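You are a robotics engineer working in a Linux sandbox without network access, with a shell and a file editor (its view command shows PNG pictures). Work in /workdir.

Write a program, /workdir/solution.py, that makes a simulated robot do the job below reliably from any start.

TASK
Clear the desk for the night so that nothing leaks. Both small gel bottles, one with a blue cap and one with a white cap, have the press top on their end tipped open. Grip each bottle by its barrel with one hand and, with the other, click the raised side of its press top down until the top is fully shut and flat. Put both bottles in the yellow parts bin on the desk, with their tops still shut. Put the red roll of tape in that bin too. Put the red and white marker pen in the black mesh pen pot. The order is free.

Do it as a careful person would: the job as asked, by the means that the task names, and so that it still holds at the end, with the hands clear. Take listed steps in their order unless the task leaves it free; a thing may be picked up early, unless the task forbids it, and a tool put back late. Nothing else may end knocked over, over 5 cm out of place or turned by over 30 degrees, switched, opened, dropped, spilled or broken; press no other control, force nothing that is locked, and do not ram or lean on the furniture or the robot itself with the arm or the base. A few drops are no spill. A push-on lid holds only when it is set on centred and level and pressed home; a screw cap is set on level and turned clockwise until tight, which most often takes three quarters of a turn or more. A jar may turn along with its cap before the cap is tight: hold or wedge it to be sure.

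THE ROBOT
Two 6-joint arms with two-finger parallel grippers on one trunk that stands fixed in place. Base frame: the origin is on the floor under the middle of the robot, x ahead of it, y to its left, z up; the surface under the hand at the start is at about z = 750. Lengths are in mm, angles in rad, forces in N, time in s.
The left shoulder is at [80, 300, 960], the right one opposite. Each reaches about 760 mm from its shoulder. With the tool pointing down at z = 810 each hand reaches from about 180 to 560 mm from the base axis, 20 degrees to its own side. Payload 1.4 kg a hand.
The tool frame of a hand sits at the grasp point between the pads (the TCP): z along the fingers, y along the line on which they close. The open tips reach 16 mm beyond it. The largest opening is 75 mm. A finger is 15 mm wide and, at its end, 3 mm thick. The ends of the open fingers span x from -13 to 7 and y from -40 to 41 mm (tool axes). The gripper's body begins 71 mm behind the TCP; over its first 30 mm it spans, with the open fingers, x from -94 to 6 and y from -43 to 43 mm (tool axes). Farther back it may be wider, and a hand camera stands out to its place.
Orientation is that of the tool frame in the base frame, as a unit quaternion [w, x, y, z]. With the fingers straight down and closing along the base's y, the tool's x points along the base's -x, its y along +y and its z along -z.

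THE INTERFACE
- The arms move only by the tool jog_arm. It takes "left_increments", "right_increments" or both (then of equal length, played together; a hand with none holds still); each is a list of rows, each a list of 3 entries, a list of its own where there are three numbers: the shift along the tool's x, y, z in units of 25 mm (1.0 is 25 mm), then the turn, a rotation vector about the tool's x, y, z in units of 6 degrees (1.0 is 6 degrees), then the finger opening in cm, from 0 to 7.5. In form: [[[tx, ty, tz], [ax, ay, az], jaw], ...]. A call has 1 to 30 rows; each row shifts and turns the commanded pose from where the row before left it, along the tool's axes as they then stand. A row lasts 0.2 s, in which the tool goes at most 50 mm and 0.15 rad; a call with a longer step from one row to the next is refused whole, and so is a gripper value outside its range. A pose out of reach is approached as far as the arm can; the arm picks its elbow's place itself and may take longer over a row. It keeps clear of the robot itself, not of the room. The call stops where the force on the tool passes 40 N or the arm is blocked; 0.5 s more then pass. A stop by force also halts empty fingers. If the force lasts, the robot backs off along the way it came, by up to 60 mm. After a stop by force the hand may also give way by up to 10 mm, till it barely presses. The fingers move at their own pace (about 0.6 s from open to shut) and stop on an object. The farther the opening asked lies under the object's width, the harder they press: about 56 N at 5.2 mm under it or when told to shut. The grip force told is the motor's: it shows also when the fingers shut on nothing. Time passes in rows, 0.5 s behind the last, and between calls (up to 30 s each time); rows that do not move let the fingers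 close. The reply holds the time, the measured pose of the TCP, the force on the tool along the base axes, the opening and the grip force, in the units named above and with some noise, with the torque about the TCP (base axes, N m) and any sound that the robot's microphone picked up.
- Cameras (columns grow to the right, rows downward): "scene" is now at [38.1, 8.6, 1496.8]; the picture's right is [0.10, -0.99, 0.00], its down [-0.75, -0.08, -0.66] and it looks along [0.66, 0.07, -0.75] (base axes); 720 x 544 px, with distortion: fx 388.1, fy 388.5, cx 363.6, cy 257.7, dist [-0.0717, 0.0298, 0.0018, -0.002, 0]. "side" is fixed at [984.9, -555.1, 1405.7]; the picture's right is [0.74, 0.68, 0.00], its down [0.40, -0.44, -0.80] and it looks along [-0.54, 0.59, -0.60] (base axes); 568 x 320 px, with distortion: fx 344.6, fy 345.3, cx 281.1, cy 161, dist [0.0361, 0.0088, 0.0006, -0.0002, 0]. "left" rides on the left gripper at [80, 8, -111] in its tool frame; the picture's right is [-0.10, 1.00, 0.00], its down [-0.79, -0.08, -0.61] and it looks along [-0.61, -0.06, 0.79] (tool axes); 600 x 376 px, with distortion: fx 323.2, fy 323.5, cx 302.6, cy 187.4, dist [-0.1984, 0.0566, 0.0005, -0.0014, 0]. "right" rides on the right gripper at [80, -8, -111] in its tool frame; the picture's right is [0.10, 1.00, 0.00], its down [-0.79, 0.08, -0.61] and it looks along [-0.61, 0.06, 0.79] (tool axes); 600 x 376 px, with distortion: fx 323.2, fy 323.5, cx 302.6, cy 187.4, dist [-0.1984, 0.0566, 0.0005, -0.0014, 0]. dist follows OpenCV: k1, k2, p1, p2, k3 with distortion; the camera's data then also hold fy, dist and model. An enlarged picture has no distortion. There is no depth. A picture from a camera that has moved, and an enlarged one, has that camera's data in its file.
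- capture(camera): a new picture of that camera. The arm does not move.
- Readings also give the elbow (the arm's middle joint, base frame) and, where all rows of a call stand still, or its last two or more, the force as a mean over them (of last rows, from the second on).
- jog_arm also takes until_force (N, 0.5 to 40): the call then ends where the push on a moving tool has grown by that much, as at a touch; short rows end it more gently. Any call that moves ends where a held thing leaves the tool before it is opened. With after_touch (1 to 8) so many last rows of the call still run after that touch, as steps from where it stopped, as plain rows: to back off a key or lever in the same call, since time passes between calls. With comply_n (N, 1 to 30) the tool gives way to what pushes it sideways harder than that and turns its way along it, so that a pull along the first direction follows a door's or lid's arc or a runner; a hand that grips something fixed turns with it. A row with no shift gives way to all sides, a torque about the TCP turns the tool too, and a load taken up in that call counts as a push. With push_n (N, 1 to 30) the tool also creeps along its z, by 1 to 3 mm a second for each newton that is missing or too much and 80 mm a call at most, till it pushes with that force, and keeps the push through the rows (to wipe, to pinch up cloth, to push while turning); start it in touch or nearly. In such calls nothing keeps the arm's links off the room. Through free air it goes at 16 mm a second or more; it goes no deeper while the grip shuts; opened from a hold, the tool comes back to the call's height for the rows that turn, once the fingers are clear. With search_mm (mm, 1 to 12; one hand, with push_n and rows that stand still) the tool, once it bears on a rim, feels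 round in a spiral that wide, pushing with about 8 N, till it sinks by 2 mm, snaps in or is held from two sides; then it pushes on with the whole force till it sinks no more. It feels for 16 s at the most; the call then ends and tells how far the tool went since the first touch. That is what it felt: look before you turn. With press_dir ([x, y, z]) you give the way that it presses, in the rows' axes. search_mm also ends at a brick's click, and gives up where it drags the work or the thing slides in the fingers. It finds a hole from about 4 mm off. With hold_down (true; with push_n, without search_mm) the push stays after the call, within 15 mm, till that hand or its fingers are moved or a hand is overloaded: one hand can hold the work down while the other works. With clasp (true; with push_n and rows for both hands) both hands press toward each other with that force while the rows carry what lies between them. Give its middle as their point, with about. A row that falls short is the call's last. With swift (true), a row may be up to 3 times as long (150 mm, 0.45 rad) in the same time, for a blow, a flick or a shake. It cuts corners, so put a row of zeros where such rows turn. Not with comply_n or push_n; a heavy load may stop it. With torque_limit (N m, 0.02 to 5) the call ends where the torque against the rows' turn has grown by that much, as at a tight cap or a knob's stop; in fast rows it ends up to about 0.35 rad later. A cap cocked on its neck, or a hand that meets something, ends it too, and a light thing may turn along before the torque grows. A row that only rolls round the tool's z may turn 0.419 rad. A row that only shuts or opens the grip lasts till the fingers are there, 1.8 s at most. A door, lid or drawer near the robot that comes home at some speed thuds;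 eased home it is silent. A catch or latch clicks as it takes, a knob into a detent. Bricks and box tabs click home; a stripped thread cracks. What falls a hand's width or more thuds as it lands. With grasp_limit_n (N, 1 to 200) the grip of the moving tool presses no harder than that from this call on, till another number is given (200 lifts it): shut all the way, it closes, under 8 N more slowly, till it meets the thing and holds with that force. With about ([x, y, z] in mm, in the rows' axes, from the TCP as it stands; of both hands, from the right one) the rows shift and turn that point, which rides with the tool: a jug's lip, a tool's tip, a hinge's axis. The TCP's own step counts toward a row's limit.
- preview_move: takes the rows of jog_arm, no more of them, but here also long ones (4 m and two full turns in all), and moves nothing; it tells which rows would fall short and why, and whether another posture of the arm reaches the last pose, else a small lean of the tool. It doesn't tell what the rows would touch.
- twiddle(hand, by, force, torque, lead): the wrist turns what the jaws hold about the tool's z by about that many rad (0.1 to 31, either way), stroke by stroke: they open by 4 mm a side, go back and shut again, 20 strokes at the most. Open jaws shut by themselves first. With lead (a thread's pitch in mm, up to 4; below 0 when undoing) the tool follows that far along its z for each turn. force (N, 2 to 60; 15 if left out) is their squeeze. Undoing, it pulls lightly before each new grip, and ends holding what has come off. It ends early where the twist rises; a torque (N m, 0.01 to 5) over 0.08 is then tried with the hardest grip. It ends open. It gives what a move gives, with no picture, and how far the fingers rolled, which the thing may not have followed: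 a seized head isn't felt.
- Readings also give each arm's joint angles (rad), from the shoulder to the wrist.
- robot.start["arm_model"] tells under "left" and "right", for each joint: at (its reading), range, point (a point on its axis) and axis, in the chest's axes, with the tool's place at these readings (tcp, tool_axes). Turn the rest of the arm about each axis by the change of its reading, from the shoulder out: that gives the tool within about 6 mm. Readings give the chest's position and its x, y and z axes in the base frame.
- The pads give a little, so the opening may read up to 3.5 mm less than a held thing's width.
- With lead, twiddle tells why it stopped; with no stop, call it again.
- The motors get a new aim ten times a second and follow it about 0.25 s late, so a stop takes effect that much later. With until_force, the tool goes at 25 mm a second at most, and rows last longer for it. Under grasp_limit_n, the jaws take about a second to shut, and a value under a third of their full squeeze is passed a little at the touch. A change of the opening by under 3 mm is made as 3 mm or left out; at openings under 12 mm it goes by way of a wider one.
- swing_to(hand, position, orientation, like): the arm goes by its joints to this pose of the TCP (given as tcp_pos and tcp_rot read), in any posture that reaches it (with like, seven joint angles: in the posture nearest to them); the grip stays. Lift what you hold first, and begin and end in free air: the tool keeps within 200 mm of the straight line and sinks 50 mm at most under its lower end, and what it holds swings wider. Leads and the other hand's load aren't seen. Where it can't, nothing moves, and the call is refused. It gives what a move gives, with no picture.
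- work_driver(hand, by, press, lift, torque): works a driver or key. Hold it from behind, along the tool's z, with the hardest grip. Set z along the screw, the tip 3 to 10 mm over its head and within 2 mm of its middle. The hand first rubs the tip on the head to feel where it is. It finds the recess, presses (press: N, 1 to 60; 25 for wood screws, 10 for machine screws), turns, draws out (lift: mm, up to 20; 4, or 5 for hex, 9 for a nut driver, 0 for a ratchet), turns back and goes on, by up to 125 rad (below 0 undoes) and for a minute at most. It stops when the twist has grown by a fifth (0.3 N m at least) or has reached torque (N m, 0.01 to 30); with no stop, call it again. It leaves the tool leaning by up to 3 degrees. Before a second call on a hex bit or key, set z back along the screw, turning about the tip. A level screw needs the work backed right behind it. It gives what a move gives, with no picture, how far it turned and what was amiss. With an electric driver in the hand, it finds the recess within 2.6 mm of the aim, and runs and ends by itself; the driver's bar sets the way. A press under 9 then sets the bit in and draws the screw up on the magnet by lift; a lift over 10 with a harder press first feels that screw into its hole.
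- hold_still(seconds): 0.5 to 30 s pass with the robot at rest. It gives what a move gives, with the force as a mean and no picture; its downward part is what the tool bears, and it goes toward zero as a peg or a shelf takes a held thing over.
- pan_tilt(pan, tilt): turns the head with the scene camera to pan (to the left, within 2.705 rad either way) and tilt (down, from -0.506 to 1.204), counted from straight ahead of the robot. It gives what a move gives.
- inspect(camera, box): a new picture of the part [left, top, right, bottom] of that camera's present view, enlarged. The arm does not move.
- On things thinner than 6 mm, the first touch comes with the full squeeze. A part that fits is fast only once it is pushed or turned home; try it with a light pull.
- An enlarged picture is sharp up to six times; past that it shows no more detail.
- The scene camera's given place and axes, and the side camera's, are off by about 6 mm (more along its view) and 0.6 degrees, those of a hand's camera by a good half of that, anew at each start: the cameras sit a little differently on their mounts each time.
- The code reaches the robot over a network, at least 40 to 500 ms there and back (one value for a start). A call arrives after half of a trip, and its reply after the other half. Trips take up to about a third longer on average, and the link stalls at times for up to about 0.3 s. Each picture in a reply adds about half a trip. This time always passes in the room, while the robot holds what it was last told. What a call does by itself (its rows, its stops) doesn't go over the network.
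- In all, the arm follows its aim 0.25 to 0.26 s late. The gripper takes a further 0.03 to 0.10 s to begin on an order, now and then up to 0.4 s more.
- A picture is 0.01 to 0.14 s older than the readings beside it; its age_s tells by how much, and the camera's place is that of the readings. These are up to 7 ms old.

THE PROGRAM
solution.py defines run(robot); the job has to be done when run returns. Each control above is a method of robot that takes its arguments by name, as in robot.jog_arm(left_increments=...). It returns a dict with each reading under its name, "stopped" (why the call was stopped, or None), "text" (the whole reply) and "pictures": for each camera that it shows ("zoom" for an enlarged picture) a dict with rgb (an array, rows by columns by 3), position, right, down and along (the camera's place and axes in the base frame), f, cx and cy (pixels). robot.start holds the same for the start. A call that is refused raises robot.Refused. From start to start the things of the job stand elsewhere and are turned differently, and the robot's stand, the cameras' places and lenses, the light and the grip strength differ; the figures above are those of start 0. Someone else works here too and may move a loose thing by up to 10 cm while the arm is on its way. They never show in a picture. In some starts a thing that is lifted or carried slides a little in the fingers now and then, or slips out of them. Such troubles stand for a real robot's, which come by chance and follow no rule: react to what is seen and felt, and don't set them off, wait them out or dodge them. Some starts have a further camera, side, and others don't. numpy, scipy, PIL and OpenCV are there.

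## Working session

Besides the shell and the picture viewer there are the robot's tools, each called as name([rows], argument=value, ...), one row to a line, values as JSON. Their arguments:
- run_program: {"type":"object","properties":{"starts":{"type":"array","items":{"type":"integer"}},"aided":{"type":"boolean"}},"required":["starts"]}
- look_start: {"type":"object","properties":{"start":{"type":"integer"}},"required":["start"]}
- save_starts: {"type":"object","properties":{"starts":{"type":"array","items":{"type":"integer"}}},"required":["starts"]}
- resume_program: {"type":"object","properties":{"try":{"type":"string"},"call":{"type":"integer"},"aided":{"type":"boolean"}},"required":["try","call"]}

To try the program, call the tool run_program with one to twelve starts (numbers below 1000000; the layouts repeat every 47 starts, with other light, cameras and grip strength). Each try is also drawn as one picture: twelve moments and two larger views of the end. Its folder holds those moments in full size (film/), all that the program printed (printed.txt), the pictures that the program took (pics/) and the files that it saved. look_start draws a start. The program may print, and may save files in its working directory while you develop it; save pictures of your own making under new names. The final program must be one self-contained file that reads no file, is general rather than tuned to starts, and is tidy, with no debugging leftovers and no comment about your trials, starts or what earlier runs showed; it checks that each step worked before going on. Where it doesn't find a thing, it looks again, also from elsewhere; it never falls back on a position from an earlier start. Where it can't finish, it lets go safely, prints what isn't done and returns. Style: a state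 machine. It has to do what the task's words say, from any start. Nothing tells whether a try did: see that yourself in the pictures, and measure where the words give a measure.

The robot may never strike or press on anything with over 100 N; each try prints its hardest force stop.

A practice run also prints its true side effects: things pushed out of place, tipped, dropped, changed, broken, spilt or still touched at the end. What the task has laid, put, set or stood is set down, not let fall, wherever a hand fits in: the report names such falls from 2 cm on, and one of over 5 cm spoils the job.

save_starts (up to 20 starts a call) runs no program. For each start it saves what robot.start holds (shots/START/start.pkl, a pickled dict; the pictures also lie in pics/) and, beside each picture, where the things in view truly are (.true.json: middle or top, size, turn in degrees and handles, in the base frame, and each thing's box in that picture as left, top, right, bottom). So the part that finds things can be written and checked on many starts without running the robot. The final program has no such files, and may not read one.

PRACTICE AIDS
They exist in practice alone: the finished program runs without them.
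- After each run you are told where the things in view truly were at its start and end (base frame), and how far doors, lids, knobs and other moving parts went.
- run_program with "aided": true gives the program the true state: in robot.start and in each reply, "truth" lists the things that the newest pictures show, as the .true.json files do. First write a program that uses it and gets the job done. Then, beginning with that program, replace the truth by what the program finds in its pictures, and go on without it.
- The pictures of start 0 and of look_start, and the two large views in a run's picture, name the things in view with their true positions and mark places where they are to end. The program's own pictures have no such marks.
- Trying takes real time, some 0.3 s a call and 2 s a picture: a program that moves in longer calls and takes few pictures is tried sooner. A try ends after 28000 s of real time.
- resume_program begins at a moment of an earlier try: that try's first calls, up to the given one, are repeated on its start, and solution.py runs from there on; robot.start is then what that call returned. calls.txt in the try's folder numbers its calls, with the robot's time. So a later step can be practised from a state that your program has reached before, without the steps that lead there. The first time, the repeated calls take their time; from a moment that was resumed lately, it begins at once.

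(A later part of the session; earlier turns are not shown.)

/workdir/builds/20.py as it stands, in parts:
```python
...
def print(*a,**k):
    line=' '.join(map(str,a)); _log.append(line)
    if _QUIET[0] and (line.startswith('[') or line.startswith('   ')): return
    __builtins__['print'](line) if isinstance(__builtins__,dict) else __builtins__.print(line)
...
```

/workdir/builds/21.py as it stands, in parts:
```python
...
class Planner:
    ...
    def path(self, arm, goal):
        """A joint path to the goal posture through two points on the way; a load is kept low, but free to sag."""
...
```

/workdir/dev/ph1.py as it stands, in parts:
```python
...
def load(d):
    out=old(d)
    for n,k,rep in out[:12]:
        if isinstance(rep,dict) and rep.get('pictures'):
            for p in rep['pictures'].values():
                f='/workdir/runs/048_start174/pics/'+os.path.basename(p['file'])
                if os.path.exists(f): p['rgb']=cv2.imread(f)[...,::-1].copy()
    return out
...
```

run_program(starts=[188,189,190,191,192,193,194,195,196,197,210,221], aided=false)

```text
start 188: the program ran to its end; ended at 769 s after 464 calls; force stops 0; side effects: none; picture: runs/050_start188/film.png
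truly, at the start (base frame, mm): hand gel bottle middle [460.0, -241.0, 794.0], turned 152.0 degrees; blue press top middle [460.0, -241.0, 850.0], turned to 20.0 degrees (shut 0.0, open 20.0); parts bin middle [688.0, -98.0, 812.0], turned 123.0 degrees; nearly empty gel bottle middle [461.0, 109.0, 794.0], turned -15.0 degrees; white press top middle [461.0, 109.0, 850.0], turned to 20.0 degrees (shut 0.0, open 20.0); insulating tape middle [533.0, 287.0, 759.0], turned -173.0 degrees; marker pen middle [475.0, -59.0, 759.0], turned 53.0 degrees; pen pot middle [674.0, 137.0, 799.0], turned 102.0 degrees; gel bottle cap middle [460.0, -241.0, 836.0], turned 152.0 degrees; white gel bottle cap middle [461.0, 109.0, 836.0], turned -15.0 degrees; rechargeable battery middle [687.0, 379.0, 778.0], turned 95.0 degrees; rechargeable battery middle [687.0, 415.0, 778.0], turned 58.0 degrees; battery rack middle [705.0, 415.0, 761.0], turned -90.0 degrees; rechargeable battery middle [723.0, 379.0, 778.0], turned -16.0 degrees; rechargeable battery middle [723.0, 415.0, 778.0], turned -53.0 degrees; large steel washer middle [758.0, 200.0, 752.0], turned -90.0 degrees
truly, at the end (base frame, mm): hand gel bottle middle [678.0, -105.0, 798.0], turned 30.0 degrees; blue press top middle [678.0, -105.0, 854.0], turned to 0.0 degrees (shut 0.0, open 20.0); parts bin middle [687.0, -101.0, 812.0], turned 121.0 degrees; nearly empty gel bottle middle [639.0, -127.0, 798.0], turned 30.0 degrees; white press top middle [639.0, -127.0, 854.0], turned to 0.0 degrees (shut 0.0, open 20.0); insulating tape middle [741.0, -37.0, 763.0], turned 108.0 degrees; marker pen middle [689.0, 139.0, 819.0], turned 9.0 degrees; pen pot middle [674.0, 137.0, 799.0], turned 102.0 degrees;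 rechargeable battery middle [687.0, 415.0, 778.0], turned 58.0 degrees; rechargeable battery middle [687.0, 379.0, 778.0], turned 95.0 degrees; rechargeable battery middle [687.0, 451.0, 778.0], turned 21.0 degrees; white gel bottle cap middle [639.0, -127.0, 840.0], turned 30.0 degrees; parts scale middle [580.0, -655.0, 759.0], turned -90.0 degrees; parts scale tare button middle [494.0, -710.0, 769.0], slid to -0.0 (shut 0.0, open 2.0); battery rack middle [705.0, 415.0, 761.0], turned -90.0 degrees; rechargeable battery middle [723.0, 415.0, 778.0], turned -53.0 degrees
truly, parts that move: blue press top turns from 0 (shut) to 20 (open) degrees: 20 at the start, -0 to 20 on the way, 0 at the end; white press top turns from 0 (shut) to 20 (open) degrees: 20 at the start, -0 to 20 on the way, 0 at the end; parts scale tare button slides from 0 (shut) to 2 (open) mm: -0 at the start, -0 to -0 on the way, -0 at the end; test button slides from 0 (shut) to 2 (open) mm: -0 at the start, -0 to -0 on the way, -0 at the end
trouble: the left hand does not hold the tape
trouble: the blue bottle slid in the left hand

start 189: the program ran to its end; ended at 751 s after 446 calls; force stops 0; side effects: none; picture: runs/050_start189/film.png
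truly, at the start (base frame, mm): hand gel bottle middle [649.0, -68.0, 794.0], turned -81.0 degrees; blue press top middle [649.0, -68.0, 850.0], turned to 20.0 degrees (shut 0.0, open 20.0); parts bin middle [781.0, 249.0, 812.0], turned 93.0 degrees; nearly empty gel bottle middle [554.0, 38.0, 794.0], turned 31.0 degrees; white press top middle [554.0, 38.0, 850.0], turned to 20.0 degrees (shut 0.0, open 20.0); insulating tape middle [309.0, 268.0, 759.0], turned -160.0 degrees; marker pen middle [427.0, 139.0, 759.0], turned 110.0 degrees; pen pot middle [479.0, 348.0, 799.0], turned -145.0 degrees; rechargeable battery middle [359.0, 400.0, 778.0], turned 140.0 degrees; rechargeable battery middle [385.0, 426.0, 778.0], turned 29.0 degrees; rechargeable battery middle [334.0, 426.0, 778.0], turned 103.0 degrees; rechargeable battery middle [359.0, 451.0, 778.0], turned -8.0 degrees; battery rack middle [346.0, 438.0, 761.0], turned -45.0 degrees; rechargeable battery middle [308.0, 451.0, 778.0], turned 66.0 degrees; rechargeable battery middle [334.0, 477.0, 778.0], turned -45.0 degrees; test button middle [442.0, 491.0, 786.0], slid to -0.0 (shut 0.0, open 2.0)
truly, at the end (base frame, mm): hand gel bottle middle [806.0, 255.0, 798.0], turned -53.0 degrees; blue press top middle [806.0, 255.0, 854.0], turned to 0.0 degrees (shut 0.0, open 20.0); parts bin middle [776.0, 259.0, 812.0], turned 94.0 degrees; nearly empty gel bottle middle [861.0, 261.0, 798.0], turned 173.0 degrees; white press top middle [861.0, 261.0, 854.0], turned to 0.0 degrees (shut 0.0, open 20.0); insulating tape middle [728.0, 273.0, 763.0], turned 52.0 degrees; marker pen middle [494.0, 351.0, 819.0], turned -177.0 degrees; pen pot middle [480.0, 348.0, 799.0], turned -144.0 degrees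; rechargeable battery middle [359.0, 400.0, 778.0], turned 140.0 degrees; rechargeable battery middle [385.0, 426.0, 778.0], turned 29.0 degrees; rechargeable battery middle [334.0, 426.0, 778.0], turned 103.0 degrees; rechargeable battery middle [359.0, 451.0, 778.0], turned -8.0 degrees; rechargeable battery middle [308.0, 451.0, 778.0], turned 66.0 degrees; rechargeable battery middle [334.0, 477.0, 778.0], turned -45.0 degrees; test button middle [442.0, 491.0, 786.0], slid to -0.0 (shut 0.0, open 2.0); battery tester lid middle [478.0, 527.0, 806.0], turned to -0.0 degrees (shut 0.0, open 125.0)
truly, parts that move: blue press top turns from 0 (shut) to 20 (open) degrees: 20 at the start, -0 to 20 on the way, 0 at the end; white press top turns from 0 (shut) to 20 (open) degrees: 20 at the start, -0 to 20 on the way, 0 at the end; test button slides from 0 (shut) to 2 (open) mm: -0 at the start, -0 to -0 on the way, -0 at the end; battery tester lid turns from 0 (shut) to 125 (open) degrees: -0 at the start, -0 to -0 on the way, -0 at the end

start 190: the program ran to its end; ended at 716 s after 428 calls; force stops 0; side effects: none; picture: runs/050_start190/film.png
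truly, at the start (base frame, mm): hand gel bottle middle [623.0, -177.0, 794.0], turned -107.0 degrees; blue press top middle [623.0, -177.0, 850.0], turned to 20.0 degrees (shut 0.0, open 20.0); parts bin middle [795.0, 98.0, 812.0], turned 125.0 degrees; nearly empty gel bottle middle [523.0, -75.0, 794.0], turned 4.0 degrees; white press top middle [523.0, -75.0, 850.0], turned to 20.0 degrees (shut 0.0, open 20.0); insulating tape middle [373.0, 92.0, 759.0], turned -117.0 degrees; marker pen middle [611.0, -54.0, 759.0], turned -32.0 degrees; pen pot middle [534.0, 267.0, 799.0], turned -124.0 degrees; rechargeable battery middle [430.0, 400.0, 778.0], turned 140.0 degrees; rechargeable battery middle [404.0, 426.0, 778.0], turned 103.0 degrees; rechargeable battery middle [455.0, 426.0, 778.0], turned 29.0 degrees; rechargeable battery middle [379.0, 451.0, 778.0], turned 66.0 degrees; battery rack middle [417.0, 438.0, 761.0], turned -45.0 degrees; rechargeable battery middle [430.0, 451.0, 778.0], turned -8.0 degrees; rechargeable battery middle [404.0, 477.0, 778.0], turned -45.0 degrees; test button middle [513.0, 491.0, 786.0], slid to -0.0 (shut 0.0, open 2.0)
truly, at the end (base frame, mm): hand gel bottle middle [821.0, 116.0, 798.0], turned -28.0 degrees; blue press top middle [821.0, 116.0, 854.0], turned to 0.0 degrees (shut 0.0, open 20.0); parts bin middle [800.0, 104.0, 812.0], turned 127.0 degrees; nearly empty gel bottle middle [767.0, 74.0, 798.0], turned 19.0 degrees; white press top middle [767.0, 74.0, 854.0], turned to 0.0 degrees (shut 0.0, open 20.0); insulating tape middle [867.0, 138.0, 763.0], turned 20.0 degrees; marker pen middle [535.0, 262.0, 821.0], turned 61.0 degrees; pen pot middle [534.0, 267.0, 799.0], turned -124.0 degrees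; rechargeable battery middle [404.0, 426.0, 778.0], turned 103.0 degrees; rechargeable battery middle [430.0, 400.0, 778.0], turned 140.0 degrees; rechargeable battery middle [379.0, 451.0, 778.0], turned 66.0 degrees; rechargeable battery middle [430.0, 451.0, 778.0], turned -8.0 degrees; rechargeable battery middle [455.0, 426.0, 778.0], turned 29.0 degrees; rechargeable battery middle [404.0, 477.0, 778.0], turned -45.0 degrees; battery rack middle [417.0, 438.0, 761.0], turned -45.0 degrees; test button middle [513.0, 491.0, 786.0], slid to -0.0 (shut 0.0, open 2.0)
truly, parts that move: blue press top turns from 0 (shut) to 20 (open) degrees: 20 at the start, -0 to 20 on the way, 0 at the end; white press top turns from 0 (shut) to 20 (open) degrees: 20 at the start, -0 to 20 on the way, 0 at the end; test button slides from 0 (shut) to 2 (open) mm: -0 at the start, -0 to -0 on the way, -0 at the end; battery tester lid turns from 0 (shut) to 125 (open) degrees: -0 at the start, -0 to -0 on the way, -0 at the end

start 191: the program ran to its end; ended at 694 s after 437 calls; force stops 0; side effects: none; picture: runs/050_start191/film.png
truly, at the start (base frame, mm): hand gel bottle middle [556.0, -57.0, 794.0], turned 2.0 degrees; blue press top middle [556.0, -57.0, 850.0], turned to 20.0 degrees (shut 0.0, open 20.0); parts bin middle [645.0, 83.0, 812.0], turned 36.0 degrees; nearly empty gel bottle middle [396.0, 164.0, 794.0], turned -28.0 degrees; white press top middle [396.0, 164.0, 850.0], turned to 20.0 degrees (shut 0.0, open 20.0); insulating tape middle [296.0, 132.0, 759.0], turned -15.0 degrees; marker pen middle [410.0, 48.0, 759.0], turned -23.0 degrees; pen pot middle [571.0, 296.0, 799.0], turned 171.0 degrees; white gel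 bottle cap middle [396.0, 164.0, 836.0], turned -28.0 degrees; rechargeable battery middle [359.0, 400.0, 778.0], turned 140.0 degrees; rechargeable battery middle [385.0, 426.0, 778.0], turned 29.0 degrees; rechargeable battery middle [334.0, 426.0, 778.0], turned 103.0 degrees; rechargeable battery middle [359.0, 451.0, 778.0], turned -8.0 degrees; battery rack middle [346.0, 438.0, 761.0], turned -45.0 degrees; rechargeable battery middle [308.0, 451.0, 778.0], turned 66.0 degrees; rechargeable battery middle [334.0, 477.0, 778.0], turned -45.0 degrees
truly, at the end (base frame, mm): hand gel bottle middle [690.0, 12.0, 798.0], turned 37.0 degrees; blue press top middle [690.0, 12.0, 854.0], turned to 0.0 degrees (shut 0.0, open 20.0); parts bin middle [643.0, 84.0, 812.0], turned 35.0 degrees; nearly empty gel bottle middle [651.0, 75.0, 798.0], turned -177.0 degrees; white press top middle [651.0, 75.0, 854.0], turned to 0.0 degrees (shut 0.0, open 20.0); insulating tape middle [616.0, 129.0, 763.0], turned -5.0 degrees; marker pen middle [586.0, 304.0, 820.0], turned 33.0 degrees; pen pot middle [571.0, 296.0, 799.0], turned 171.0 degrees; rechargeable battery middle [359.0, 400.0, 778.0], turned 140.0 degrees; rechargeable battery middle [385.0, 426.0, 778.0], turned 29.0 degrees; rechargeable battery middle [334.0, 426.0, 778.0], turned 103.0 degrees; rechargeable battery middle [359.0, 451.0, 778.0], turned -8.0 degrees; test button middle [442.0, 491.0, 786.0], slid to -0.0 (shut 0.0, open 2.0); rechargeable battery middle [308.0, 451.0, 778.0], turned 66.0 degrees; rechargeable battery middle [334.0, 477.0, 778.0], turned -45.0 degrees; battery tester lid middle [478.0, 527.0, 806.0], turned to -0.0 degrees (shut 0.0, open 125.0)
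truly, parts that move: blue press top turns from 0 (shut) to 20 (open) degrees: 20 at the start, -0 to 20 on the way, 0 at the end; white press top turns from 0 (shut) to 20 (open) degrees: 20 at the start, -0 to 20 on the way, 0 at the end; test button slides from 0 (shut) to 2 (open) mm: -0 at the start, -0 to -0 on the way, -0 at the end; battery tester lid turns from 0 (shut) to 125 (open) degrees: -0 at the start, -0 to -0 on the way, -0 at the end
trouble: the left arm was stopped: stopped in row 5 (left hand): the held thing left the tool; the commanded pose is now the measured one

start 192: the program ran to its end; ended at 786 s after 473 calls; force stops 0; side effects: none; picture: runs/050_start192/film.png
truly, at the start (base frame, mm): hand gel bottle middle [700.0, -68.0, 794.0], turned -42.0 degrees; blue press top middle [700.0, -68.0, 850.0], turned to 20.0 degrees (shut 0.0, open 20.0); parts bin middle [739.0, 264.0, 812.0], turned 36.0 degrees; nearly empty gel bottle middle [453.0, 120.0, 794.0], turned 64.0 degrees; white press top middle [453.0, 120.0, 850.0], turned to 20.0 degrees (shut 0.0, open 20.0); insulating tape middle [324.0, 236.0, 759.0], turned -39.0 degrees; marker pen middle [597.0, 88.0, 759.0], turned -32.0 degrees; pen pot middle [511.0, 357.0, 799.0], turned 83.0 degrees; rechargeable battery middle [359.0, 400.0, 778.0], turned 140.0 degrees; rechargeable battery middle [385.0, 426.0, 778.0], turned 29.0 degrees; rechargeable battery middle [334.0, 426.0, 778.0], turned 103.0 degrees; rechargeable battery middle [359.0, 451.0, 778.0], turned -8.0 degrees; white gel bottle cap middle [453.0, 120.0, 836.0], turned 64.0 degrees; battery rack middle [346.0, 438.0, 761.0], turned -45.0 degrees; rechargeable battery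 middle [308.0, 451.0, 778.0], turned 66.0 degrees; rechargeable battery middle [334.0, 477.0, 778.0], turned -45.0 degrees
truly, at the end (base frame, mm): hand gel bottle middle [742.0, 270.0, 798.0], turned 41.0 degrees; blue press top middle [742.0, 270.0, 854.0], turned to 0.0 degrees (shut 0.0, open 20.0); parts bin middle [744.0, 255.0, 812.0], turned 35.0 degrees; nearly empty gel bottle middle [799.0, 191.0, 798.0], turned -36.0 degrees; white press top middle [799.0, 191.0, 854.0], turned to 0.0 degrees (shut 0.0, open 20.0); insulating tape middle [700.0, 296.0, 763.0], turned -45.0 degrees; marker pen middle [508.0, 361.0, 821.0], turned 75.0 degrees; pen pot middle [511.0, 357.0, 799.0], turned 83.0 degrees; rechargeable battery middle [359.0, 400.0, 778.0], turned 140.0 degrees; rechargeable battery middle [385.0, 426.0, 778.0], turned 29.0 degrees; rechargeable battery middle [334.0, 426.0, 778.0], turned 103.0 degrees; rechargeable battery middle [359.0, 451.0, 778.0], turned -8.0 degrees; rechargeable battery middle [308.0, 451.0, 778.0], turned 66.0 degrees; rechargeable battery middle [334.0, 477.0, 778.0], turned -45.0 degrees; test button middle [442.0, 491.0, 786.0], slid to -0.0 (shut 0.0, open 2.0); battery tester lid middle [478.0, 527.0, 806.0], turned to -0.0 degrees (shut 0.0, open 125.0)
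truly, parts that move: blue press top turns from 0 (shut) to 20 (open) degrees: 20 at the start, -0 to 20 on the way, 0 at the end; white press top turns from 0 (shut) to 20 (open) degrees: 20 at the start, -0 to 20 on the way, 0 at the end; test button slides from 0 (shut) to 2 (open) mm: -0 at the start, -0 to -0 on the way, -0 at the end; battery tester lid turns from 0 (shut) to 125 (open) degrees: -0 at the start, -0 to -0 on the way, -0 at the end
trouble: the left hand does not hold the tape

start 193: the program ran to its end; ended at 3598 s after 1611 calls; force stops 0; side effects: none; picture: runs/050_start193/film.png
truly, at the start (base frame, mm): hand gel bottle middle [637.0, -177.0, 794.0], turned -101.0 degrees; blue press top middle [637.0, -177.0, 850.0], turned to 20.0 degrees (shut 0.0, open 20.0); parts bin middle [657.0, 192.0, 812.0], turned -114.0 degrees; nearly empty gel bottle middle [520.0, 81.0, 794.0], turned 110.0 degrees; white press top middle [521.0, 81.0, 850.0], turned to 20.0 degrees (shut 0.0, open 20.0); insulating tape middle [305.0, 175.0, 759.0], turned -93.0 degrees; marker pen middle [586.0, -70.0, 759.0], turned 58.0 degrees; pen pot middle [430.0, 130.0, 799.0], turned -108.0 degrees; rechargeable battery middle [395.0, 436.0, 778.0], turned 140.0 degrees; rechargeable battery middle [420.0, 461.0, 778.0], turned 29.0 degrees; rechargeable battery middle [369.0, 461.0, 778.0], turned 103.0 degrees; battery rack middle [382.0, 474.0, 761.0], turned -45.0 degrees; rechargeable battery middle [395.0, 486.0, 778.0], turned -8.0 degrees; rechargeable battery middle [344.0, 486.0, 778.0], turned 66.0 degrees; large steel washer middle [578.0, 366.0, 752.0], turned -45.0 degrees; rechargeable battery middle [369.0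, 512.0, 778.0], turned -45.0 degrees
truly, at the end (base frame, mm): hand gel bottle middle [443.0, 34.0, 762.0], turned 63.0 degrees; blue press top middle [393.0, 58.0, 762.0], turned to 20.0 degrees (shut 0.0, open 20.0); parts bin middle [661.0, 191.0, 812.0], turned -114.0 degrees; nearly empty gel bottle middle [725.0, 161.0, 798.0], turned 142.0 degrees; white press top middle [725.0, 161.0, 854.0], turned to 0.0 degrees (shut 0.0, open 20.0); insulating tape middle [600.0, 223.0, 763.0], turned -86.0 degrees; marker pen middle [425.0, 124.0, 821.0], turned 114.0 degrees; pen pot middle [430.0, 130.0, 799.0], turned -108.0 degrees; rechargeable battery middle [395.0, 436.0, 778.0], turned 140.0 degrees; rechargeable battery middle [369.0, 461.0, 778.0], turned 103.0 degrees; rechargeable battery middle [420.0, 461.0, 778.0], turned 29.0 degrees; rechargeable battery middle [395.0, 486.0, 778.0], turned -8.0 degrees; rechargeable battery middle [344.0, 486.0, 778.0], turned 66.0 degrees; rechargeable battery middle [369.0, 512.0, 778.0], turned -45.0 degrees; battery rack middle [382.0, 474.0, 761.0], turned -45.0 degrees; test button middle [477.0, 527.0, 786.0], slid to -0.0 (shut 0.0, open 2.0)
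truly, parts that move: blue press top turns from 0 (shut) to 20 (open) degrees: 20 at the start, 20 to 20 on the way, 20 at the end; white press top turns from 0 (shut) to 20 (open) degrees: 20 at the start, -0 to 20 on the way, 0 at the end; test button slides from 0 (shut) to 2 (open) mm: -0 at the start, -0 to -0 on the way, -0 at the end; battery tester lid turns from 0 (shut) to 125 (open) degrees: -0 at the start, -0 to -0 on the way, -0 at the end
not done: shut the blue bottle
not done: put the blue bottle away

start 194: the program ran to its end; ended at 875 s after 497 calls; force stops 0; side effects: none; picture: runs/050_start194/film.png
truly, at the start (base frame, mm): hand gel bottle middle [706.0, -83.0, 794.0], turned -97.0 degrees; blue press top middle [706.0, -83.0, 850.0], turned to 20.0 degrees (shut 0.0, open 20.0); parts bin middle [812.0, 266.0, 812.0], turned -163.0 degrees; nearly empty gel bottle middle [538.0, 155.0, 794.0], turned -129.0 degrees; white press top middle [538.0, 155.0, 850.0], turned to 20.0 degrees (shut 0.0, open 20.0); insulating tape middle [473.0, 209.0, 759.0], turned 97.0 degrees; marker pen middle [579.0, 47.0, 759.0], turned -71.0 degrees; pen pot middle [607.0, 349.0, 799.0], turned 35.0 degrees; rechargeable battery middle [395.0, 365.0, 778.0], turned 140.0 degrees; rechargeable battery middle [420.0, 390.0, 778.0], turned 29.0 degrees; rechargeable battery middle [369.0, 390.0, 778.0], turned 103.0 degrees; rechargeable battery middle [395.0, 416.0, 778.0], turned -8.0 degrees; battery rack middle [382.0, 403.0, 761.0], turned -45.0 degrees; rechargeable battery middle [344.0, 416.0, 778.0], turned 66.0 degrees; rechargeable battery middle [369.0, 441.0, 778.0], turned -45.0 degrees; test button middle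 [477.0, 456.0, 786.0], slid to -0.0 (shut 0.0, open 2.0)
truly, at the end (base frame, mm): hand gel bottle middle [820.0, 266.0, 798.0], turned 31.0 degrees; blue press top middle [820.0, 266.0, 854.0], turned to 0.0 degrees (shut 0.0, open 20.0); parts bin middle [808.0, 264.0, 812.0], turned 178.0 degrees; nearly empty gel bottle middle [823.0, 181.0, 798.0], turned -64.0 degrees; white press top middle [823.0, 181.0, 854.0], turned to 0.0 degrees (shut 0.0, open 20.0); insulating tape middle [827.0, 327.0, 763.0], turned -85.0 degrees; marker pen middle [600.0, 367.0, 821.0], turned -59.0 degrees; pen pot middle [607.0, 349.0, 799.0], turned 35.0 degrees; rechargeable battery middle [369.0, 390.0, 778.0], turned 103.0 degrees; rechargeable battery middle [395.0, 416.0, 778.0], turned -8.0 degrees; rechargeable battery middle [395.0, 365.0, 778.0], turned 140.0 degrees; rechargeable battery middle [420.0, 390.0, 778.0], turned 29.0 degrees; rechargeable battery middle [344.0, 416.0, 778.0], turned 66.0 degrees; rechargeable battery middle [369.0, 441.0, 778.0], turned -45.0 degrees; test button middle [477.0, 456.0, 786.0], slid to -0.0 (shut 0.0, open 2.0); battery rack middle [382.0, 403.0, 761.0], turned -45.0 degrees
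truly, parts that move: blue press top turns from 0 (shut) to 20 (open) degrees: 20 at the start, -0 to 20 on the way, 0 at the end; white press top turns from 0 (shut) to 20 (open) degrees: 20 at the start, -0 to 20 on the way, 0 at the end; test button slides from 0 (shut) to 2 (open) mm: -0 at the start, -0 to -0 on the way, -0 at the end; battery tester lid turns from 0 (shut) to 125 (open) degrees: -0 at the start, -0 to -0 on the way, -0 at the end

start 195: the program ran to its end; ended at 600 s after 309 calls; force stops 0; side effects: none; picture: runs/050_start195/film.png
truly, at the start (base frame, mm): hand gel bottle middle [566.0, -253.0, 794.0], turned 79.0 degrees; blue press top middle [566.0, -253.0, 850.0], turned to 20.0 degrees (shut 0.0, open 20.0); parts bin middle [681.0, 87.0, 812.0], turned -157.0 degrees; nearly empty gel bottle middle [513.0, 36.0, 794.0], turned 167.0 degrees; white press top middle [513.0, 36.0, 850.0], turned to 20.0 degrees (shut 0.0, open 20.0); insulating tape middle [315.0, 50.0, 759.0], turned -35.0 degrees; marker pen middle [413.0, -91.0, 759.0], turned -44.0 degrees; pen pot middle [459.0, 296.0, 799.0], turned -79.0 degrees; rechargeable battery middle [359.0, 330.0, 778.0], turned 140.0 degrees; rechargeable battery middle [385.0, 355.0, 778.0], turned 29.0 degrees; rechargeable battery middle [334.0, 355.0, 778.0], turned 103.0 degrees; rechargeable battery middle [359.0, 380.0, 778.0], turned -8.0 degrees; battery rack middle [346.0, 368.0, 761.0], turned -45.0 degrees; test button middle [442.0, 421.0, 786.0], slid to -0.0 (shut 0.0, open 2.0); rechargeable battery middle [308.0, 380.0, 778.0], turned 66.0 degrees; rechargeable battery middle [334.0, 406.0, 778.0], turned -45.0 degrees
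truly, at the end (base frame, mm): hand gel bottle middle [686.0, 94.0, 798.0], turned -3.0 degrees; blue press top middle [686.0, 94.0, 854.0], turned to 0.0 degrees (shut 0.0, open 20.0); parts bin middle [681.0, 87.0, 812.0], turned -157.0 degrees; nearly empty gel bottle middle [715.0, 29.0, 798.0], turned -52.0 degrees; white press top middle [715.0, 29.0, 854.0], turned to 0.0 degrees (shut 0.0, open 20.0); insulating tape middle [668.0, 154.0, 763.0], turned 32.0 degrees; marker pen middle [458.0, 301.0, 821.0], turned 36.0 degrees; pen pot middle [459.0, 296.0, 799.0], turned -79.0 degrees; battery tester lid middle [478.0, 457.0, 806.0], turned to -0.0 degrees (shut 0.0, open 125.0); test button middle [442.0, 421.0, 786.0], slid to -0.0 (shut 0.0, open 2.0); rechargeable battery middle [359.0, 380.0, 778.0], turned -8.0 degrees; rechargeable battery middle [385.0, 355.0, 778.0], turned 29.0 degrees; rechargeable battery middle [334.0, 406.0, 778.0], turned -45.0 degrees; rechargeable battery middle [334.0, 355.0, 778.0], turned 103.0 degrees; battery charger lid middle [380.0, 542.0, 807.0], turned to -0.0 degrees (shut 0.0, open 125.0); rechargeable battery middle [359.0, 330.0, 778.0], turned 140.0 degrees
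truly, parts that move: blue press top turns from 0 (shut) to 20 (open) degrees: 20 at the start, -0 to 20 on the way, 0 at the end; white press top turns from 0 (shut) to 20 (open) degrees: 20 at the start, -0 to 20 on the way, 0 at the end; test button slides from 0 (shut) to 2 (open) mm: -0 at the start, -0 to -0 on the way, -0 at the end; battery tester lid turns from 0 (shut) to 125 (open) degrees: -0 at the start, -0 to -0 on the way, -0 at the end; battery charger lid turns from 0 (shut) to 125 (open) degrees: -0 at the start, -0 to -0 on the way, -0 at the end

start 196: the program ran to its end; ended at 662 s after 376 calls; force stops 0; side effects: none; picture: runs/050_start196/film.png
truly, at the start (base frame, mm): hand gel bottle middle [588.0, -148.0, 794.0], turned 143.0 degrees; blue press top middle [588.0, -148.0, 850.0], turned to 20.0 degrees (shut 0.0, open 20.0); parts bin middle [712.0, 56.0, 812.0], turned -14.0 degrees; nearly empty gel bottle middle [433.0, 10.0, 794.0], turned 86.0 degrees; white press top middle [433.0, 10.0, 850.0], turned to 20.0 degrees (shut 0.0, open 20.0); insulating tape middle [272.0, 130.0, 759.0], turned -12.0 degrees; marker pen middle [493.0, -83.0, 759.0], turned -136.0 degrees; pen pot middle [483.0, 120.0, 799.0], turned -109.0 degrees; rechargeable battery middle [359.0, 400.0, 778.0], turned 140.0 degrees; rechargeable battery middle [385.0, 426.0, 778.0], turned 29.0 degrees; rechargeable battery middle [334.0, 426.0, 778.0], turned 103.0 degrees; large steel washer middle [520.0, 308.0, 752.0], turned -45.0 degrees; rechargeable battery middle [359.0, 451.0, 778.0], turned -8.0 degrees; battery rack middle [346.0, 438.0, 761.0], turned -45.0 degrees; rechargeable battery middle [308.0, 451.0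, 778.0], turned 66.0 degrees; rechargeable battery middle [334.0, 477.0, 778.0], turned -45.0 degrees
truly, at the end (base frame, mm): hand gel bottle middle [713.0, 49.0, 798.0], turned -40.0 degrees; blue press top middle [713.0, 49.0, 854.0], turned to 0.0 degrees (shut 0.0, open 20.0); parts bin middle [711.0, 55.0, 812.0], turned -17.0 degrees; nearly empty gel bottle middle [705.0, -27.0, 798.0], turned -160.0 degrees; white press top middle [705.0, -27.0, 854.0], turned to 0.0 degrees (shut 0.0, open 20.0); insulating tape middle [729.0, 112.0, 763.0], turned -6.0 degrees; marker pen middle [475.0, 132.0, 819.0], turned 112.0 degrees; pen pot middle [483.0, 120.0, 799.0], turned -109.0 degrees; rechargeable battery middle [359.0, 400.0, 778.0], turned 140.0 degrees; rechargeable battery middle [385.0, 426.0, 778.0], turned 29.0 degrees; rechargeable battery middle [334.0, 426.0, 778.0], turned 103.0 degrees; rechargeable battery middle [359.0, 451.0, 778.0], turned -8.0 degrees; test button middle [442.0, 491.0, 786.0], slid to -0.0 (shut 0.0, open 2.0); rechargeable battery middle [308.0, 451.0, 778.0], turned 66.0 degrees; rechargeable battery middle [334.0, 477.0, 778.0], turned -45.0 degrees; battery tester lid middle [478.0, 527.0, 806.0], turned to -0.0 degrees (shut 0.0, open 125.0)
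truly, parts that move: blue press top turns from 0 (shut) to 20 (open) degrees: 20 at the start, -0 to 20 on the way, 0 at the end; white press top turns from 0 (shut) to 20 (open) degrees: 20 at the start, -0 to 20 on the way, 0 at the end; test button slides from 0 (shut) to 2 (open) mm: -0 at the start, -0 to -0 on the way, -0 at the end; battery tester lid turns from 0 (shut) to 125 (open) degrees: -0 at the start, -0 to -0 on the way, -0 at the end

start 197: the program ran to its end; ended at 964 s after 545 calls; force stops 0; side effects: none; picture: runs/050_start197/film.png
truly, at the start (base frame, mm): hand gel bottle middle [591.0, -105.0, 794.0], turned 169.0 degrees; blue press top middle [591.0, -104.0, 850.0], turned to 20.0 degrees (shut 0.0, open 20.0); parts bin middle [795.0, 200.0, 812.0], turned 129.0 degrees; nearly empty gel bottle middle [416.0, -38.0, 794.0], turned 65.0 degrees; white press top middle [416.0, -38.0, 850.0], turned to 20.0 degrees (shut 0.0, open 20.0); insulating tape middle [383.0, 233.0, 759.0], turned -180.0 degrees; marker pen middle [644.0, 57.0, 759.0], turned 105.0 degrees; pen pot middle [610.0, 225.0, 799.0], turned -120.0 degrees; rechargeable battery middle [359.0, 400.0, 778.0], turned 140.0 degrees; rechargeable battery middle [385.0, 426.0, 778.0], turned 29.0 degrees; rechargeable battery middle [334.0, 426.0, 778.0], turned 103.0 degrees; rechargeable battery middle [359.0, 451.0, 778.0], turned -8.0 degrees; battery rack middle [346.0, 438.0, 761.0], turned -45.0 degrees; rechargeable battery middle [308.0, 451.0, 778.0], turned 66.0 degrees; rechargeable battery middle [334.0, 477.0, 778.0], turned -45.0 degrees; test button middle [442.0, 491.0, 786.0], slid to -0.0 (shut 0.0, open 2.0)
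truly, at the end (base frame, mm): hand gel bottle middle [815.0, 201.0, 798.0], turned 22.0 degrees; blue press top middle [815.0, 201.0, 854.0], turned to 0.0 degrees (shut 0.0, open 20.0); parts bin middle [799.0, 193.0, 812.0], turned 121.0 degrees; nearly empty gel bottle middle [865.0, 242.0, 798.0], turned -131.0 degrees; white press top middle [865.0, 242.0, 854.0], turned to 0.0 degrees (shut 0.0, open 20.0); insulating tape middle [760.0, 157.0, 763.0], turned 131.0 degrees; marker pen middle [604.0, 217.0, 821.0], turned 36.0 degrees; pen pot middle [607.0, 225.0, 799.0], turned -123.0 degrees; rechargeable battery middle [359.0, 400.0, 778.0], turned 140.0 degrees; rechargeable battery middle [385.0, 426.0, 778.0], turned 29.0 degrees; rechargeable battery middle [334.0, 426.0, 778.0], turned 103.0 degrees; rechargeable battery middle [359.0, 451.0, 778.0], turned -8.0 degrees; rechargeable battery middle [308.0, 451.0, 778.0], turned 66.0 degrees; rechargeable battery middle [334.0, 477.0, 778.0], turned -45.0 degrees; test button middle [442.0, 491.0, 786.0], slid to -0.0 (shut 0.0, open 2.0); battery tester lid middle [478.0, 527.0, 806.0], turned to -0.0 degrees (shut 0.0, open 125.0)
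truly, parts that move: blue press top turns from 0 (shut) to 20 (open) degrees: 20 at the start, -0 to 20 on the way, 0 at the end; white press top turns from 0 (shut) to 20 (open) degrees: 20 at the start, -0 to 20 on the way, 0 at the end; test button slides from 0 (shut) to 2 (open) mm: -0 at the start, -0 to -0 on the way, -0 at the end; battery tester lid turns from 0 (shut) to 125 (open) degrees: -0 at the start, -0 to -0 on the way, -0 at the end

start 210: the program ran to its end; ended at 851 s after 517 calls; force stops 0; side effects: none; picture: runs/050_start210/film.png
truly, at the start (base frame, mm): hand gel bottle middle [687.0, -127.0, 794.0], turned 120.0 degrees; blue press top middle [687.0, -126.0, 850.0], turned to 20.0 degrees (shut 0.0, open 20.0); parts bin middle [727.0, 167.0, 812.0], turned -52.0 degrees; nearly empty gel bottle middle [545.0, 166.0, 794.0], turned 8.0 degrees; white press top middle [545.0, 166.0, 850.0], turned to 20.0 degrees (shut 0.0, open 20.0); insulating tape middle [380.0, 241.0, 759.0], turned 46.0 degrees; marker pen middle [485.0, -6.0, 759.0], turned -177.0 degrees; pen pot middle [631.0, 359.0, 799.0], turned -28.0 degrees; white gel bottle cap middle [545.0, 166.0, 836.0], turned 8.0 degrees; rechargeable battery middle [359.0, 471.0, 778.0], turned 140.0 degrees; rechargeable battery middle [385.0, 496.0, 778.0], turned 29.0 degrees; rechargeable battery middle [334.0, 496.0, 778.0], turned 103.0 degrees; battery rack middle [346.0, 509.0, 761.0], turned -45.0 degrees; rechargeable battery middle [359.0, 522.0, 778.0], turned -8.0 degrees; rechargeable battery middle [308.0, 522.0, 778.0], turned 66.0 degrees; test button middle [442.0, 562.0, 786.0], slid to -0.0 (shut 0.0, open 2.0)
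truly, at the end (base frame, mm): hand gel bottle middle [708.0, 169.0, 798.0], turned 149.0 degrees; blue press top middle [708.0, 169.0, 854.0], turned to 0.0 degrees (shut 0.0, open 20.0); parts bin middle [727.0, 160.0, 812.0], turned -51.0 degrees; nearly empty gel bottle middle [758.0, 170.0, 798.0], turned 160.0 degrees; white press top middle [758.0, 170.0, 854.0], turned to 0.0 degrees (shut 0.0, open 20.0); insulating tape middle [680.0, 119.0, 763.0], turned 53.0 degrees; marker pen middle [627.0, 340.0, 820.0], turned -107.0 degrees; pen pot middle [631.0, 358.0, 799.0], turned -28.0 degrees; rechargeable battery middle [359.0, 471.0, 778.0], turned 140.0 degrees; rechargeable battery middle [385.0, 496.0, 778.0], turned 29.0 degrees; rechargeable battery middle [334.0, 496.0, 778.0], turned 103.0 degrees; rechargeable battery middle [359.0, 522.0, 778.0], turned -8.0 degrees; rechargeable battery middle [308.0, 522.0, 778.0], turned 66.0 degrees; battery rack middle [346.0, 509.0, 761.0], turned -45.0 degrees; rechargeable battery middle [334.0, 547.0, 778.0], turned -45.0 degrees; test button middle [442.0, 562.0, 786.0], slid to -0.0 (shut 0.0, open 2.0)
truly, parts that move: blue press top turns from 0 (shut) to 20 (open) degrees: 20 at the start, -0 to 20 on the way, 0 at the end; white press top turns from 0 (shut) to 20 (open) degrees: 20 at the start, -0 to 20 on the way, 0 at the end; test button slides from 0 (shut) to 2 (open) mm: -0 at the start, -0 to -0 on the way, -0 at the end; battery tester lid turns from 0 (shut) to 125 (open) degrees: -0 at the start, -0 to -0 on the way, -0 at the end; battery charger lid turns from 0 (shut) to 125 (open) degrees: -0 at the start, -0 to -0 on the way, -0 at the end

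start 221: the program ran to its end; ended at 887 s after 515 calls; force stops 0; side effects: none; picture: runs/050_start221/film.png
truly, at the start (base frame, mm): hand gel bottle middle [663.0, -167.0, 794.0], turned 67.0 degrees; blue press top middle [663.0, -167.0, 850.0], turned to 20.0 degrees (shut 0.0, open 20.0); parts bin middle [826.0, 315.0, 812.0], turned -154.0 degrees; nearly empty gel bottle middle [455.0, 28.0, 794.0], turned -127.0 degrees; white press top middle [455.0, 28.0, 850.0], turned to 20.0 degrees (shut 0.0, open 20.0); insulating tape middle [461.0, 161.0, 759.0], turned 88.0 degrees; marker pen middle [525.0, 41.0, 759.0], turned 138.0 degrees; pen pot middle [573.0, 284.0, 799.0], turned -154.0 degrees; rechargeable battery middle [324.0, 436.0, 778.0], turned 140.0 degrees; rechargeable battery middle [349.0, 461.0, 778.0], turned 29.0 degrees; rechargeable battery middle [298.0, 461.0, 778.0], turned 103.0 degrees; rechargeable battery middle [324.0, 486.0, 778.0], turned -8.0 degrees; battery rack middle [311.0, 474.0, 761.0], turned -45.0 degrees; test button middle [407.0, 527.0, 786.0], slid to -0.0 (shut 0.0, open 2.0); rechargeable battery middle [273.0, 486.0, 778.0], turned 66.0 degrees; rechargeable battery middle [298.0, 512.0, 778.0], turned -45.0 degrees
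truly, at the end (base frame, mm): hand gel bottle middle [825.0, 321.0, 798.0], turned 132.0 degrees; blue press top middle [825.0, 321.0, 854.0], turned to 0.0 degrees (shut 0.0, open 20.0); parts bin middle [824.0, 328.0, 812.0], turned -136.0 degrees; nearly empty gel bottle middle [861.0, 271.0, 798.0], turned -53.0 degrees; white press top middle [861.0, 271.0, 854.0], turned to 0.0 degrees (shut 0.0, open 20.0); insulating tape middle [793.0, 375.0, 763.0], turned 141.0 degrees; marker pen middle [574.0, 278.0, 821.0], turned -37.0 degrees; pen pot middle [573.0, 284.0, 799.0], turned -154.0 degrees; rechargeable battery middle [324.0, 436.0, 778.0], turned 140.0 degrees; rechargeable battery middle [349.0, 461.0, 778.0], turned 29.0 degrees; rechargeable battery middle [298.0, 461.0, 778.0], turned 103.0 degrees; rechargeable battery middle [324.0, 486.0, 778.0], turned -8.0 degrees; test button middle [407.0, 527.0, 786.0], slid to -0.0 (shut 0.0, open 2.0); battery tester lid middle [443.0, 563.0, 806.0], turned to -0.0 degrees (shut 0.0, open 125.0); rechargeable battery middle [273.0, 486.0, 778.0], turned 66.0 degrees; rechargeable battery middle [298.0, 512.0, 778.0], turned -45.0 degrees
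truly, parts that move: blue press top turns from 0 (shut) to 20 (open) degrees: 20 at the start, -0 to 20 on the way, 0 at the end; white press top turns from 0 (shut) to 20 (open) degrees: 20 at the start, -0 to 20 on the way, 0 at the end; test button slides from 0 (shut) to 2 (open) mm: -0 at the start, -0 to -0 on the way, -0 at the end; battery tester lid turns from 0 (shut) to 125 (open) degrees: -0 at the start, -0 to -0 on the way, -0 at the end
```

View /workdir/runs/050_start193/film.png

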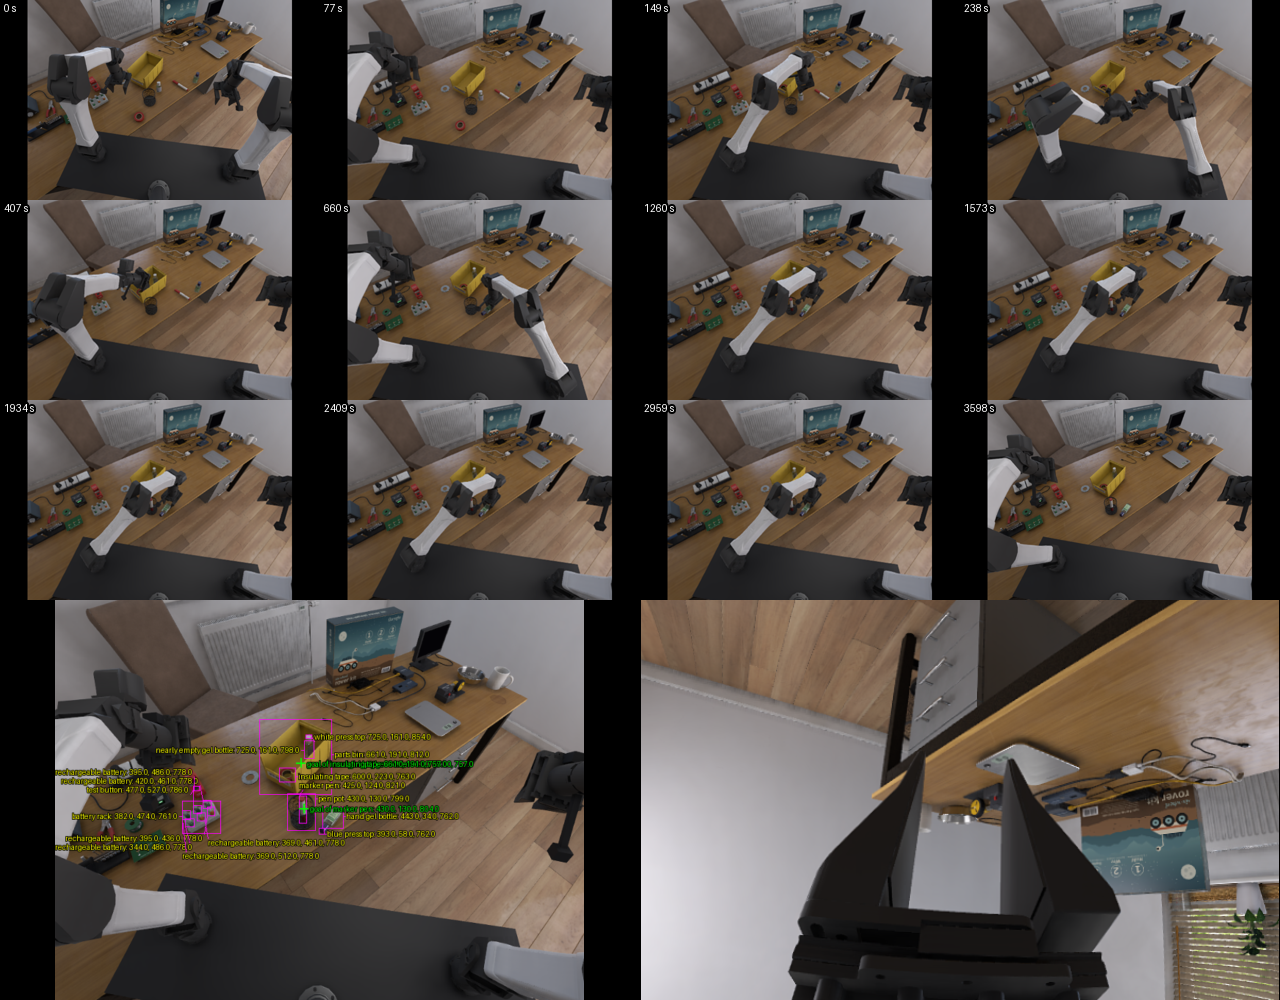

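```bash
cd /workdir; cat runs/050_start193/printed.txt; ls runs/050_start193/pics | grep png | wc -l; head -c 1500 runs/050_start193/calls.txt; ls -la --time-style=full-iso runs/050_start*/film.png | awk '{print $7,$9}'
```

```text
not done: shut the blue bottle
not done: put the blue bottle away
220
1 2.7 s pan_tilt
2 3.1 s capture
3 5.6 s swing_to
4 7.7 s jog_arm
5 8.9 s swing_to
6 10.1 s swing_to
7 12.1 s jog_arm
8 13.2 s swing_to
9 13.6 s inspect
10 28.0 s jog_arm
11 29.1 s swing_to
12 29.6 s capture
13 37.9 s jog_arm
14 39.9 s jog_arm
15 41.0 s swing_to
16 41.4 s capture
17 50.9 s jog_arm
18 52.9 s jog_arm
19 54.0 s swing_to
20 59.2 s jog_arm
21 60.4 s swing_to
22 60.9 s capture
23 69.0 s jog_arm
24 70.1 s swing_to
25 70.5 s capture
26 76.8 s jog_arm
27 77.9 s swing_to
28 78.2 s inspect
29 80.9 s inspect
30 88.0 s jog_arm
31 89.1 s swing_to
32 89.5 s capture
33 91.6 s swing_to
34 92.8 s swing_to
35 93.9 s swing_to
36 95.0 s swing_to
37 96.1 s swing_to
38 98.6 s jog_arm
39 99.7 s swing_to
40 100.9 s swing_to
41 104.7 s jog_arm
42 105.8 s swing_to
43 106.3 s capture
44 108.1 s swing_to
45 109.3 s swing_to
46 110.5 s swing_to
47 111.6 s swing_to
48 112.8 s swing_to
49 113.9 s swing_to
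50 115.0 s swing_to
51 116.1 s swing_to
52 117.7 s jog_arm
53 118.8 s swing_to
54 120.0 s swing_to
55 121.1 s swing_to
56 122.2 s swing_to
57 123.4 s swing_to
58 123.8 s capture
59 128.6 s jog_arm
60 129.6 s swing_to
61 130.0 s inspect
62 149.4 s jog_arm
63 150.5 s swing_to
64 150.9 s capture
65 153.2 s swing_to
66 154.5 s swing_to
67 155.6 s swing_to
68 156.7 s swing_to
69 157.9 s swing_to
70 159.1 s swing_to
71 160.2 s swing_to
72 163.3 s jog_arm
73 164.4 s swing_to
74 165.6 s swing_to
75 167.6 s jog_arm
76 168.8 s swing_to
77 169.1 s capture
78 170.8 s swing_to
79 171.9 s swing_to
80 1700:00:00.000000000 runs/050_start188/film.png
00:00:00.000000000 runs/050_start189/film.png
00:00:00.000000000 runs/050_start190/film.png
00:00:00.000000000 runs/050_start191/film.png
00:00:00.000000000 runs/050_start192/film.png
00:00:00.000000000 runs/050_start193/film.png
00:00:00.000000000 runs/050_start194/film.png
00:00:00.000000000 runs/050_start195/film.png
00:00:00.000000000 runs/050_start196/film.png
00:00:00.000000000 runs/050_start197/film.png
00:00:00.000000000 runs/050_start210/film.png
00:00:00.000000000 runs/050_start221/film.png
```

```bash
cd /workdir && python3 - <<'EOF'
import glob,os,json
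d='runs/050_start193'
t={int(l.split()[0]):(float(l.split()[1]),l.split()[3]) for l in open(d+'/calls.txt') if l[0].isdigit()}
out=[]
for f in sorted(glob.glob(d+'/pics/*.png'),key=lambda p:int(os.path.basename(p).split('_')[0])):
    n=int(os.path.basename(f).split('_')[0]); p=json.load(open(f[:-3]+'json'))
    if 0<n<760: out.append('%s t%d %s'%(os.path.basename(f)[:-4],t[n][0],'H' if p['position'][2]>1400 else [int(x) for x in p['position']]))
print(' | '.join(out))
EOF
ls runs/050_start193/film
```

```text
002_scene t3 H | 010_zoom t28 H | 014_left t39 [375, 140, 1055] | 019_left t54 [370, 200, 1064] | 027_right t77 [313, 134, 1040] | 031_right t89 [421, -207, 1030] | 035_zoom t93 H | 036_zoom t95 H | 040_left t100 [208, 265, 902] | 054_left t120 [471, 258, 1031] | 071_left t160 [474, 258, 999] | 075_zoom t167 H | 079_left t171 [488, 184, 963] | 094_left t202 [402, 107, 949] | 106_left t223 [403, 105, 944] | 110_zoom t227 H | 114_right t232 [474, -46, 984] | 126_zoom t250 [434, 129, 973] | 155_zoom t315 H | 159_left t320 [451, 211, 929] | 160_zoom t322 H | 191_zoom t371 H | 194_left t374 [329, 147, 887] | 195_zoom t375 H | 208_left t416 [522, 253, 1014] | 210_zoom t421 H | 227_left t441 [523, 252, 986] | 230_zoom t446 H | 234_left t471 [397, 260, 921] | 235_zoom t472 H | 262_zoom t504 H | 266_right t509 [572, -319, 896] | 309_zoom t592 H | 312_right t627 [496, -76, 878] | 329_right t653 [222, 40, 876] | 342_right t669 [226, 43, 873] | 345_zoom t676 H | 346_zoom t677 H | 347_zoom t712 H | 352_right t717 [411, 71, 926] | 367_right t737 [373, 69, 903] | 382_right t794 [375, 70, 911] | 385_zoom t798 H | 389_right t802 [378, 59, 933] | 400_right t854 [369, 73, 910] | 409_right t865 [370, 75, 907] | 412_zoom t870 H | 416_right t875 [376, 68, 935] | 428_right t893 [378, 68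, 916] | 437_right t936 [380, 67, 912] | 440_zoom t940 H | 444_right t947 [376, 69, 933] | 458_right t963 [373, 65, 912] | 469_right t1008 [374, 64, 913] | 472_zoom t1011 H | 476_left t1019 [378, 71, 932] | 489_left t1034 [380, 71, 908] | 501_left t1059 [381, 73, 913] | 504_zoom t1064 H | 508_left t1073 [377, 73, 929] | 522_left t1095 [376, 72, 909] | 533_left t1140 [377, 72, 913] | 536_zoom t1146 H | 539_right t1150 [477, -241, 865] | 552_right t1196 [429, 68, 1130] | 553_zoom t1198 H | 566_right t1215 [427, 66, 1114] | 569_zoom t1219 H | 573_left t1224 [378, 70, 927] | 585_left t1265 [385, 64, 906] | 594_left t1278 [385, 65, 907] | 597_zoom t1281 H | 601_left t1287 [382, 64, 927] | 612_left t1326 [385, 65, 904] | 623_left t1341 [384, 64, 906] | 626_zoom t1344 H | 630_left t1350 [382, 66, 928] | 642_left t1391 [383, 66, 907] | 651_left t1404 [383, 65, 907] | 654_zoom t1407 H | 657_left t1412 [381, 67, 927] | 670_left t1454 [382, 65, 905] | 680_left t1468 [383, 64, 908] | 683_zoom t1472 H | 686_left t1476 [380, 67, 926] | 699_left t1518 [382, 64, 908] | 709_left t1531 [381, 65, 908] | 712_zoom t1535 H | 715_left t1539 [382, 66, 923] | 727_left t1579 [382, 64, 907] | 740_left t1596 [382, 64, 909] | 743_zoom t1600 H | 746_left t1602 [381, 65, 926] | 759_left t1648 [382, 64, 908]
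00_0s.png
01_77s.png
02_149s.png
03_238s.png
04_407s.png
05_660s.png
06_1260s.png
07_1573s.png
08_1934s.png
09_2409s.png
10_2959s.png
11_3598s.png
```

```bash
cd /workdir && cat > dev/sheet.py <<'EOF'
# sheet.py RUN out.png name name ...: contact sheet of a try's pictures
import sys,cv2,numpy as np,glob
d,out=sys.argv[1:3]; ims=[]
for n in sys.argv[3:]:
    f=glob.glob('%s/pics/%s_*.png'%(d,n))[0]; im=cv2.imread(f); im=cv2.resize(im,(480,320))
    cv2.putText(im,f.split('/')[-1][:-4],(4,18),0,0.6,(255,255,255),2); ims.append(im)
while len(ims)%3: ims.append(0*ims[0])
cv2.imwrite(out,np.vstack([np.hstack(ims[i:i+3]) for i in range(0,len(ims),3)]))
EOF
python3 dev/sheet.py runs/050_start193 view/s1.png 309 312 329 342 345 346 347 352 367 382 385 389; python3 dev/sheet.py runs/050_start193 view/s2.png 400 409 412 489 501 536 539 552 566 569 573 585
```

```text
(no output)
```

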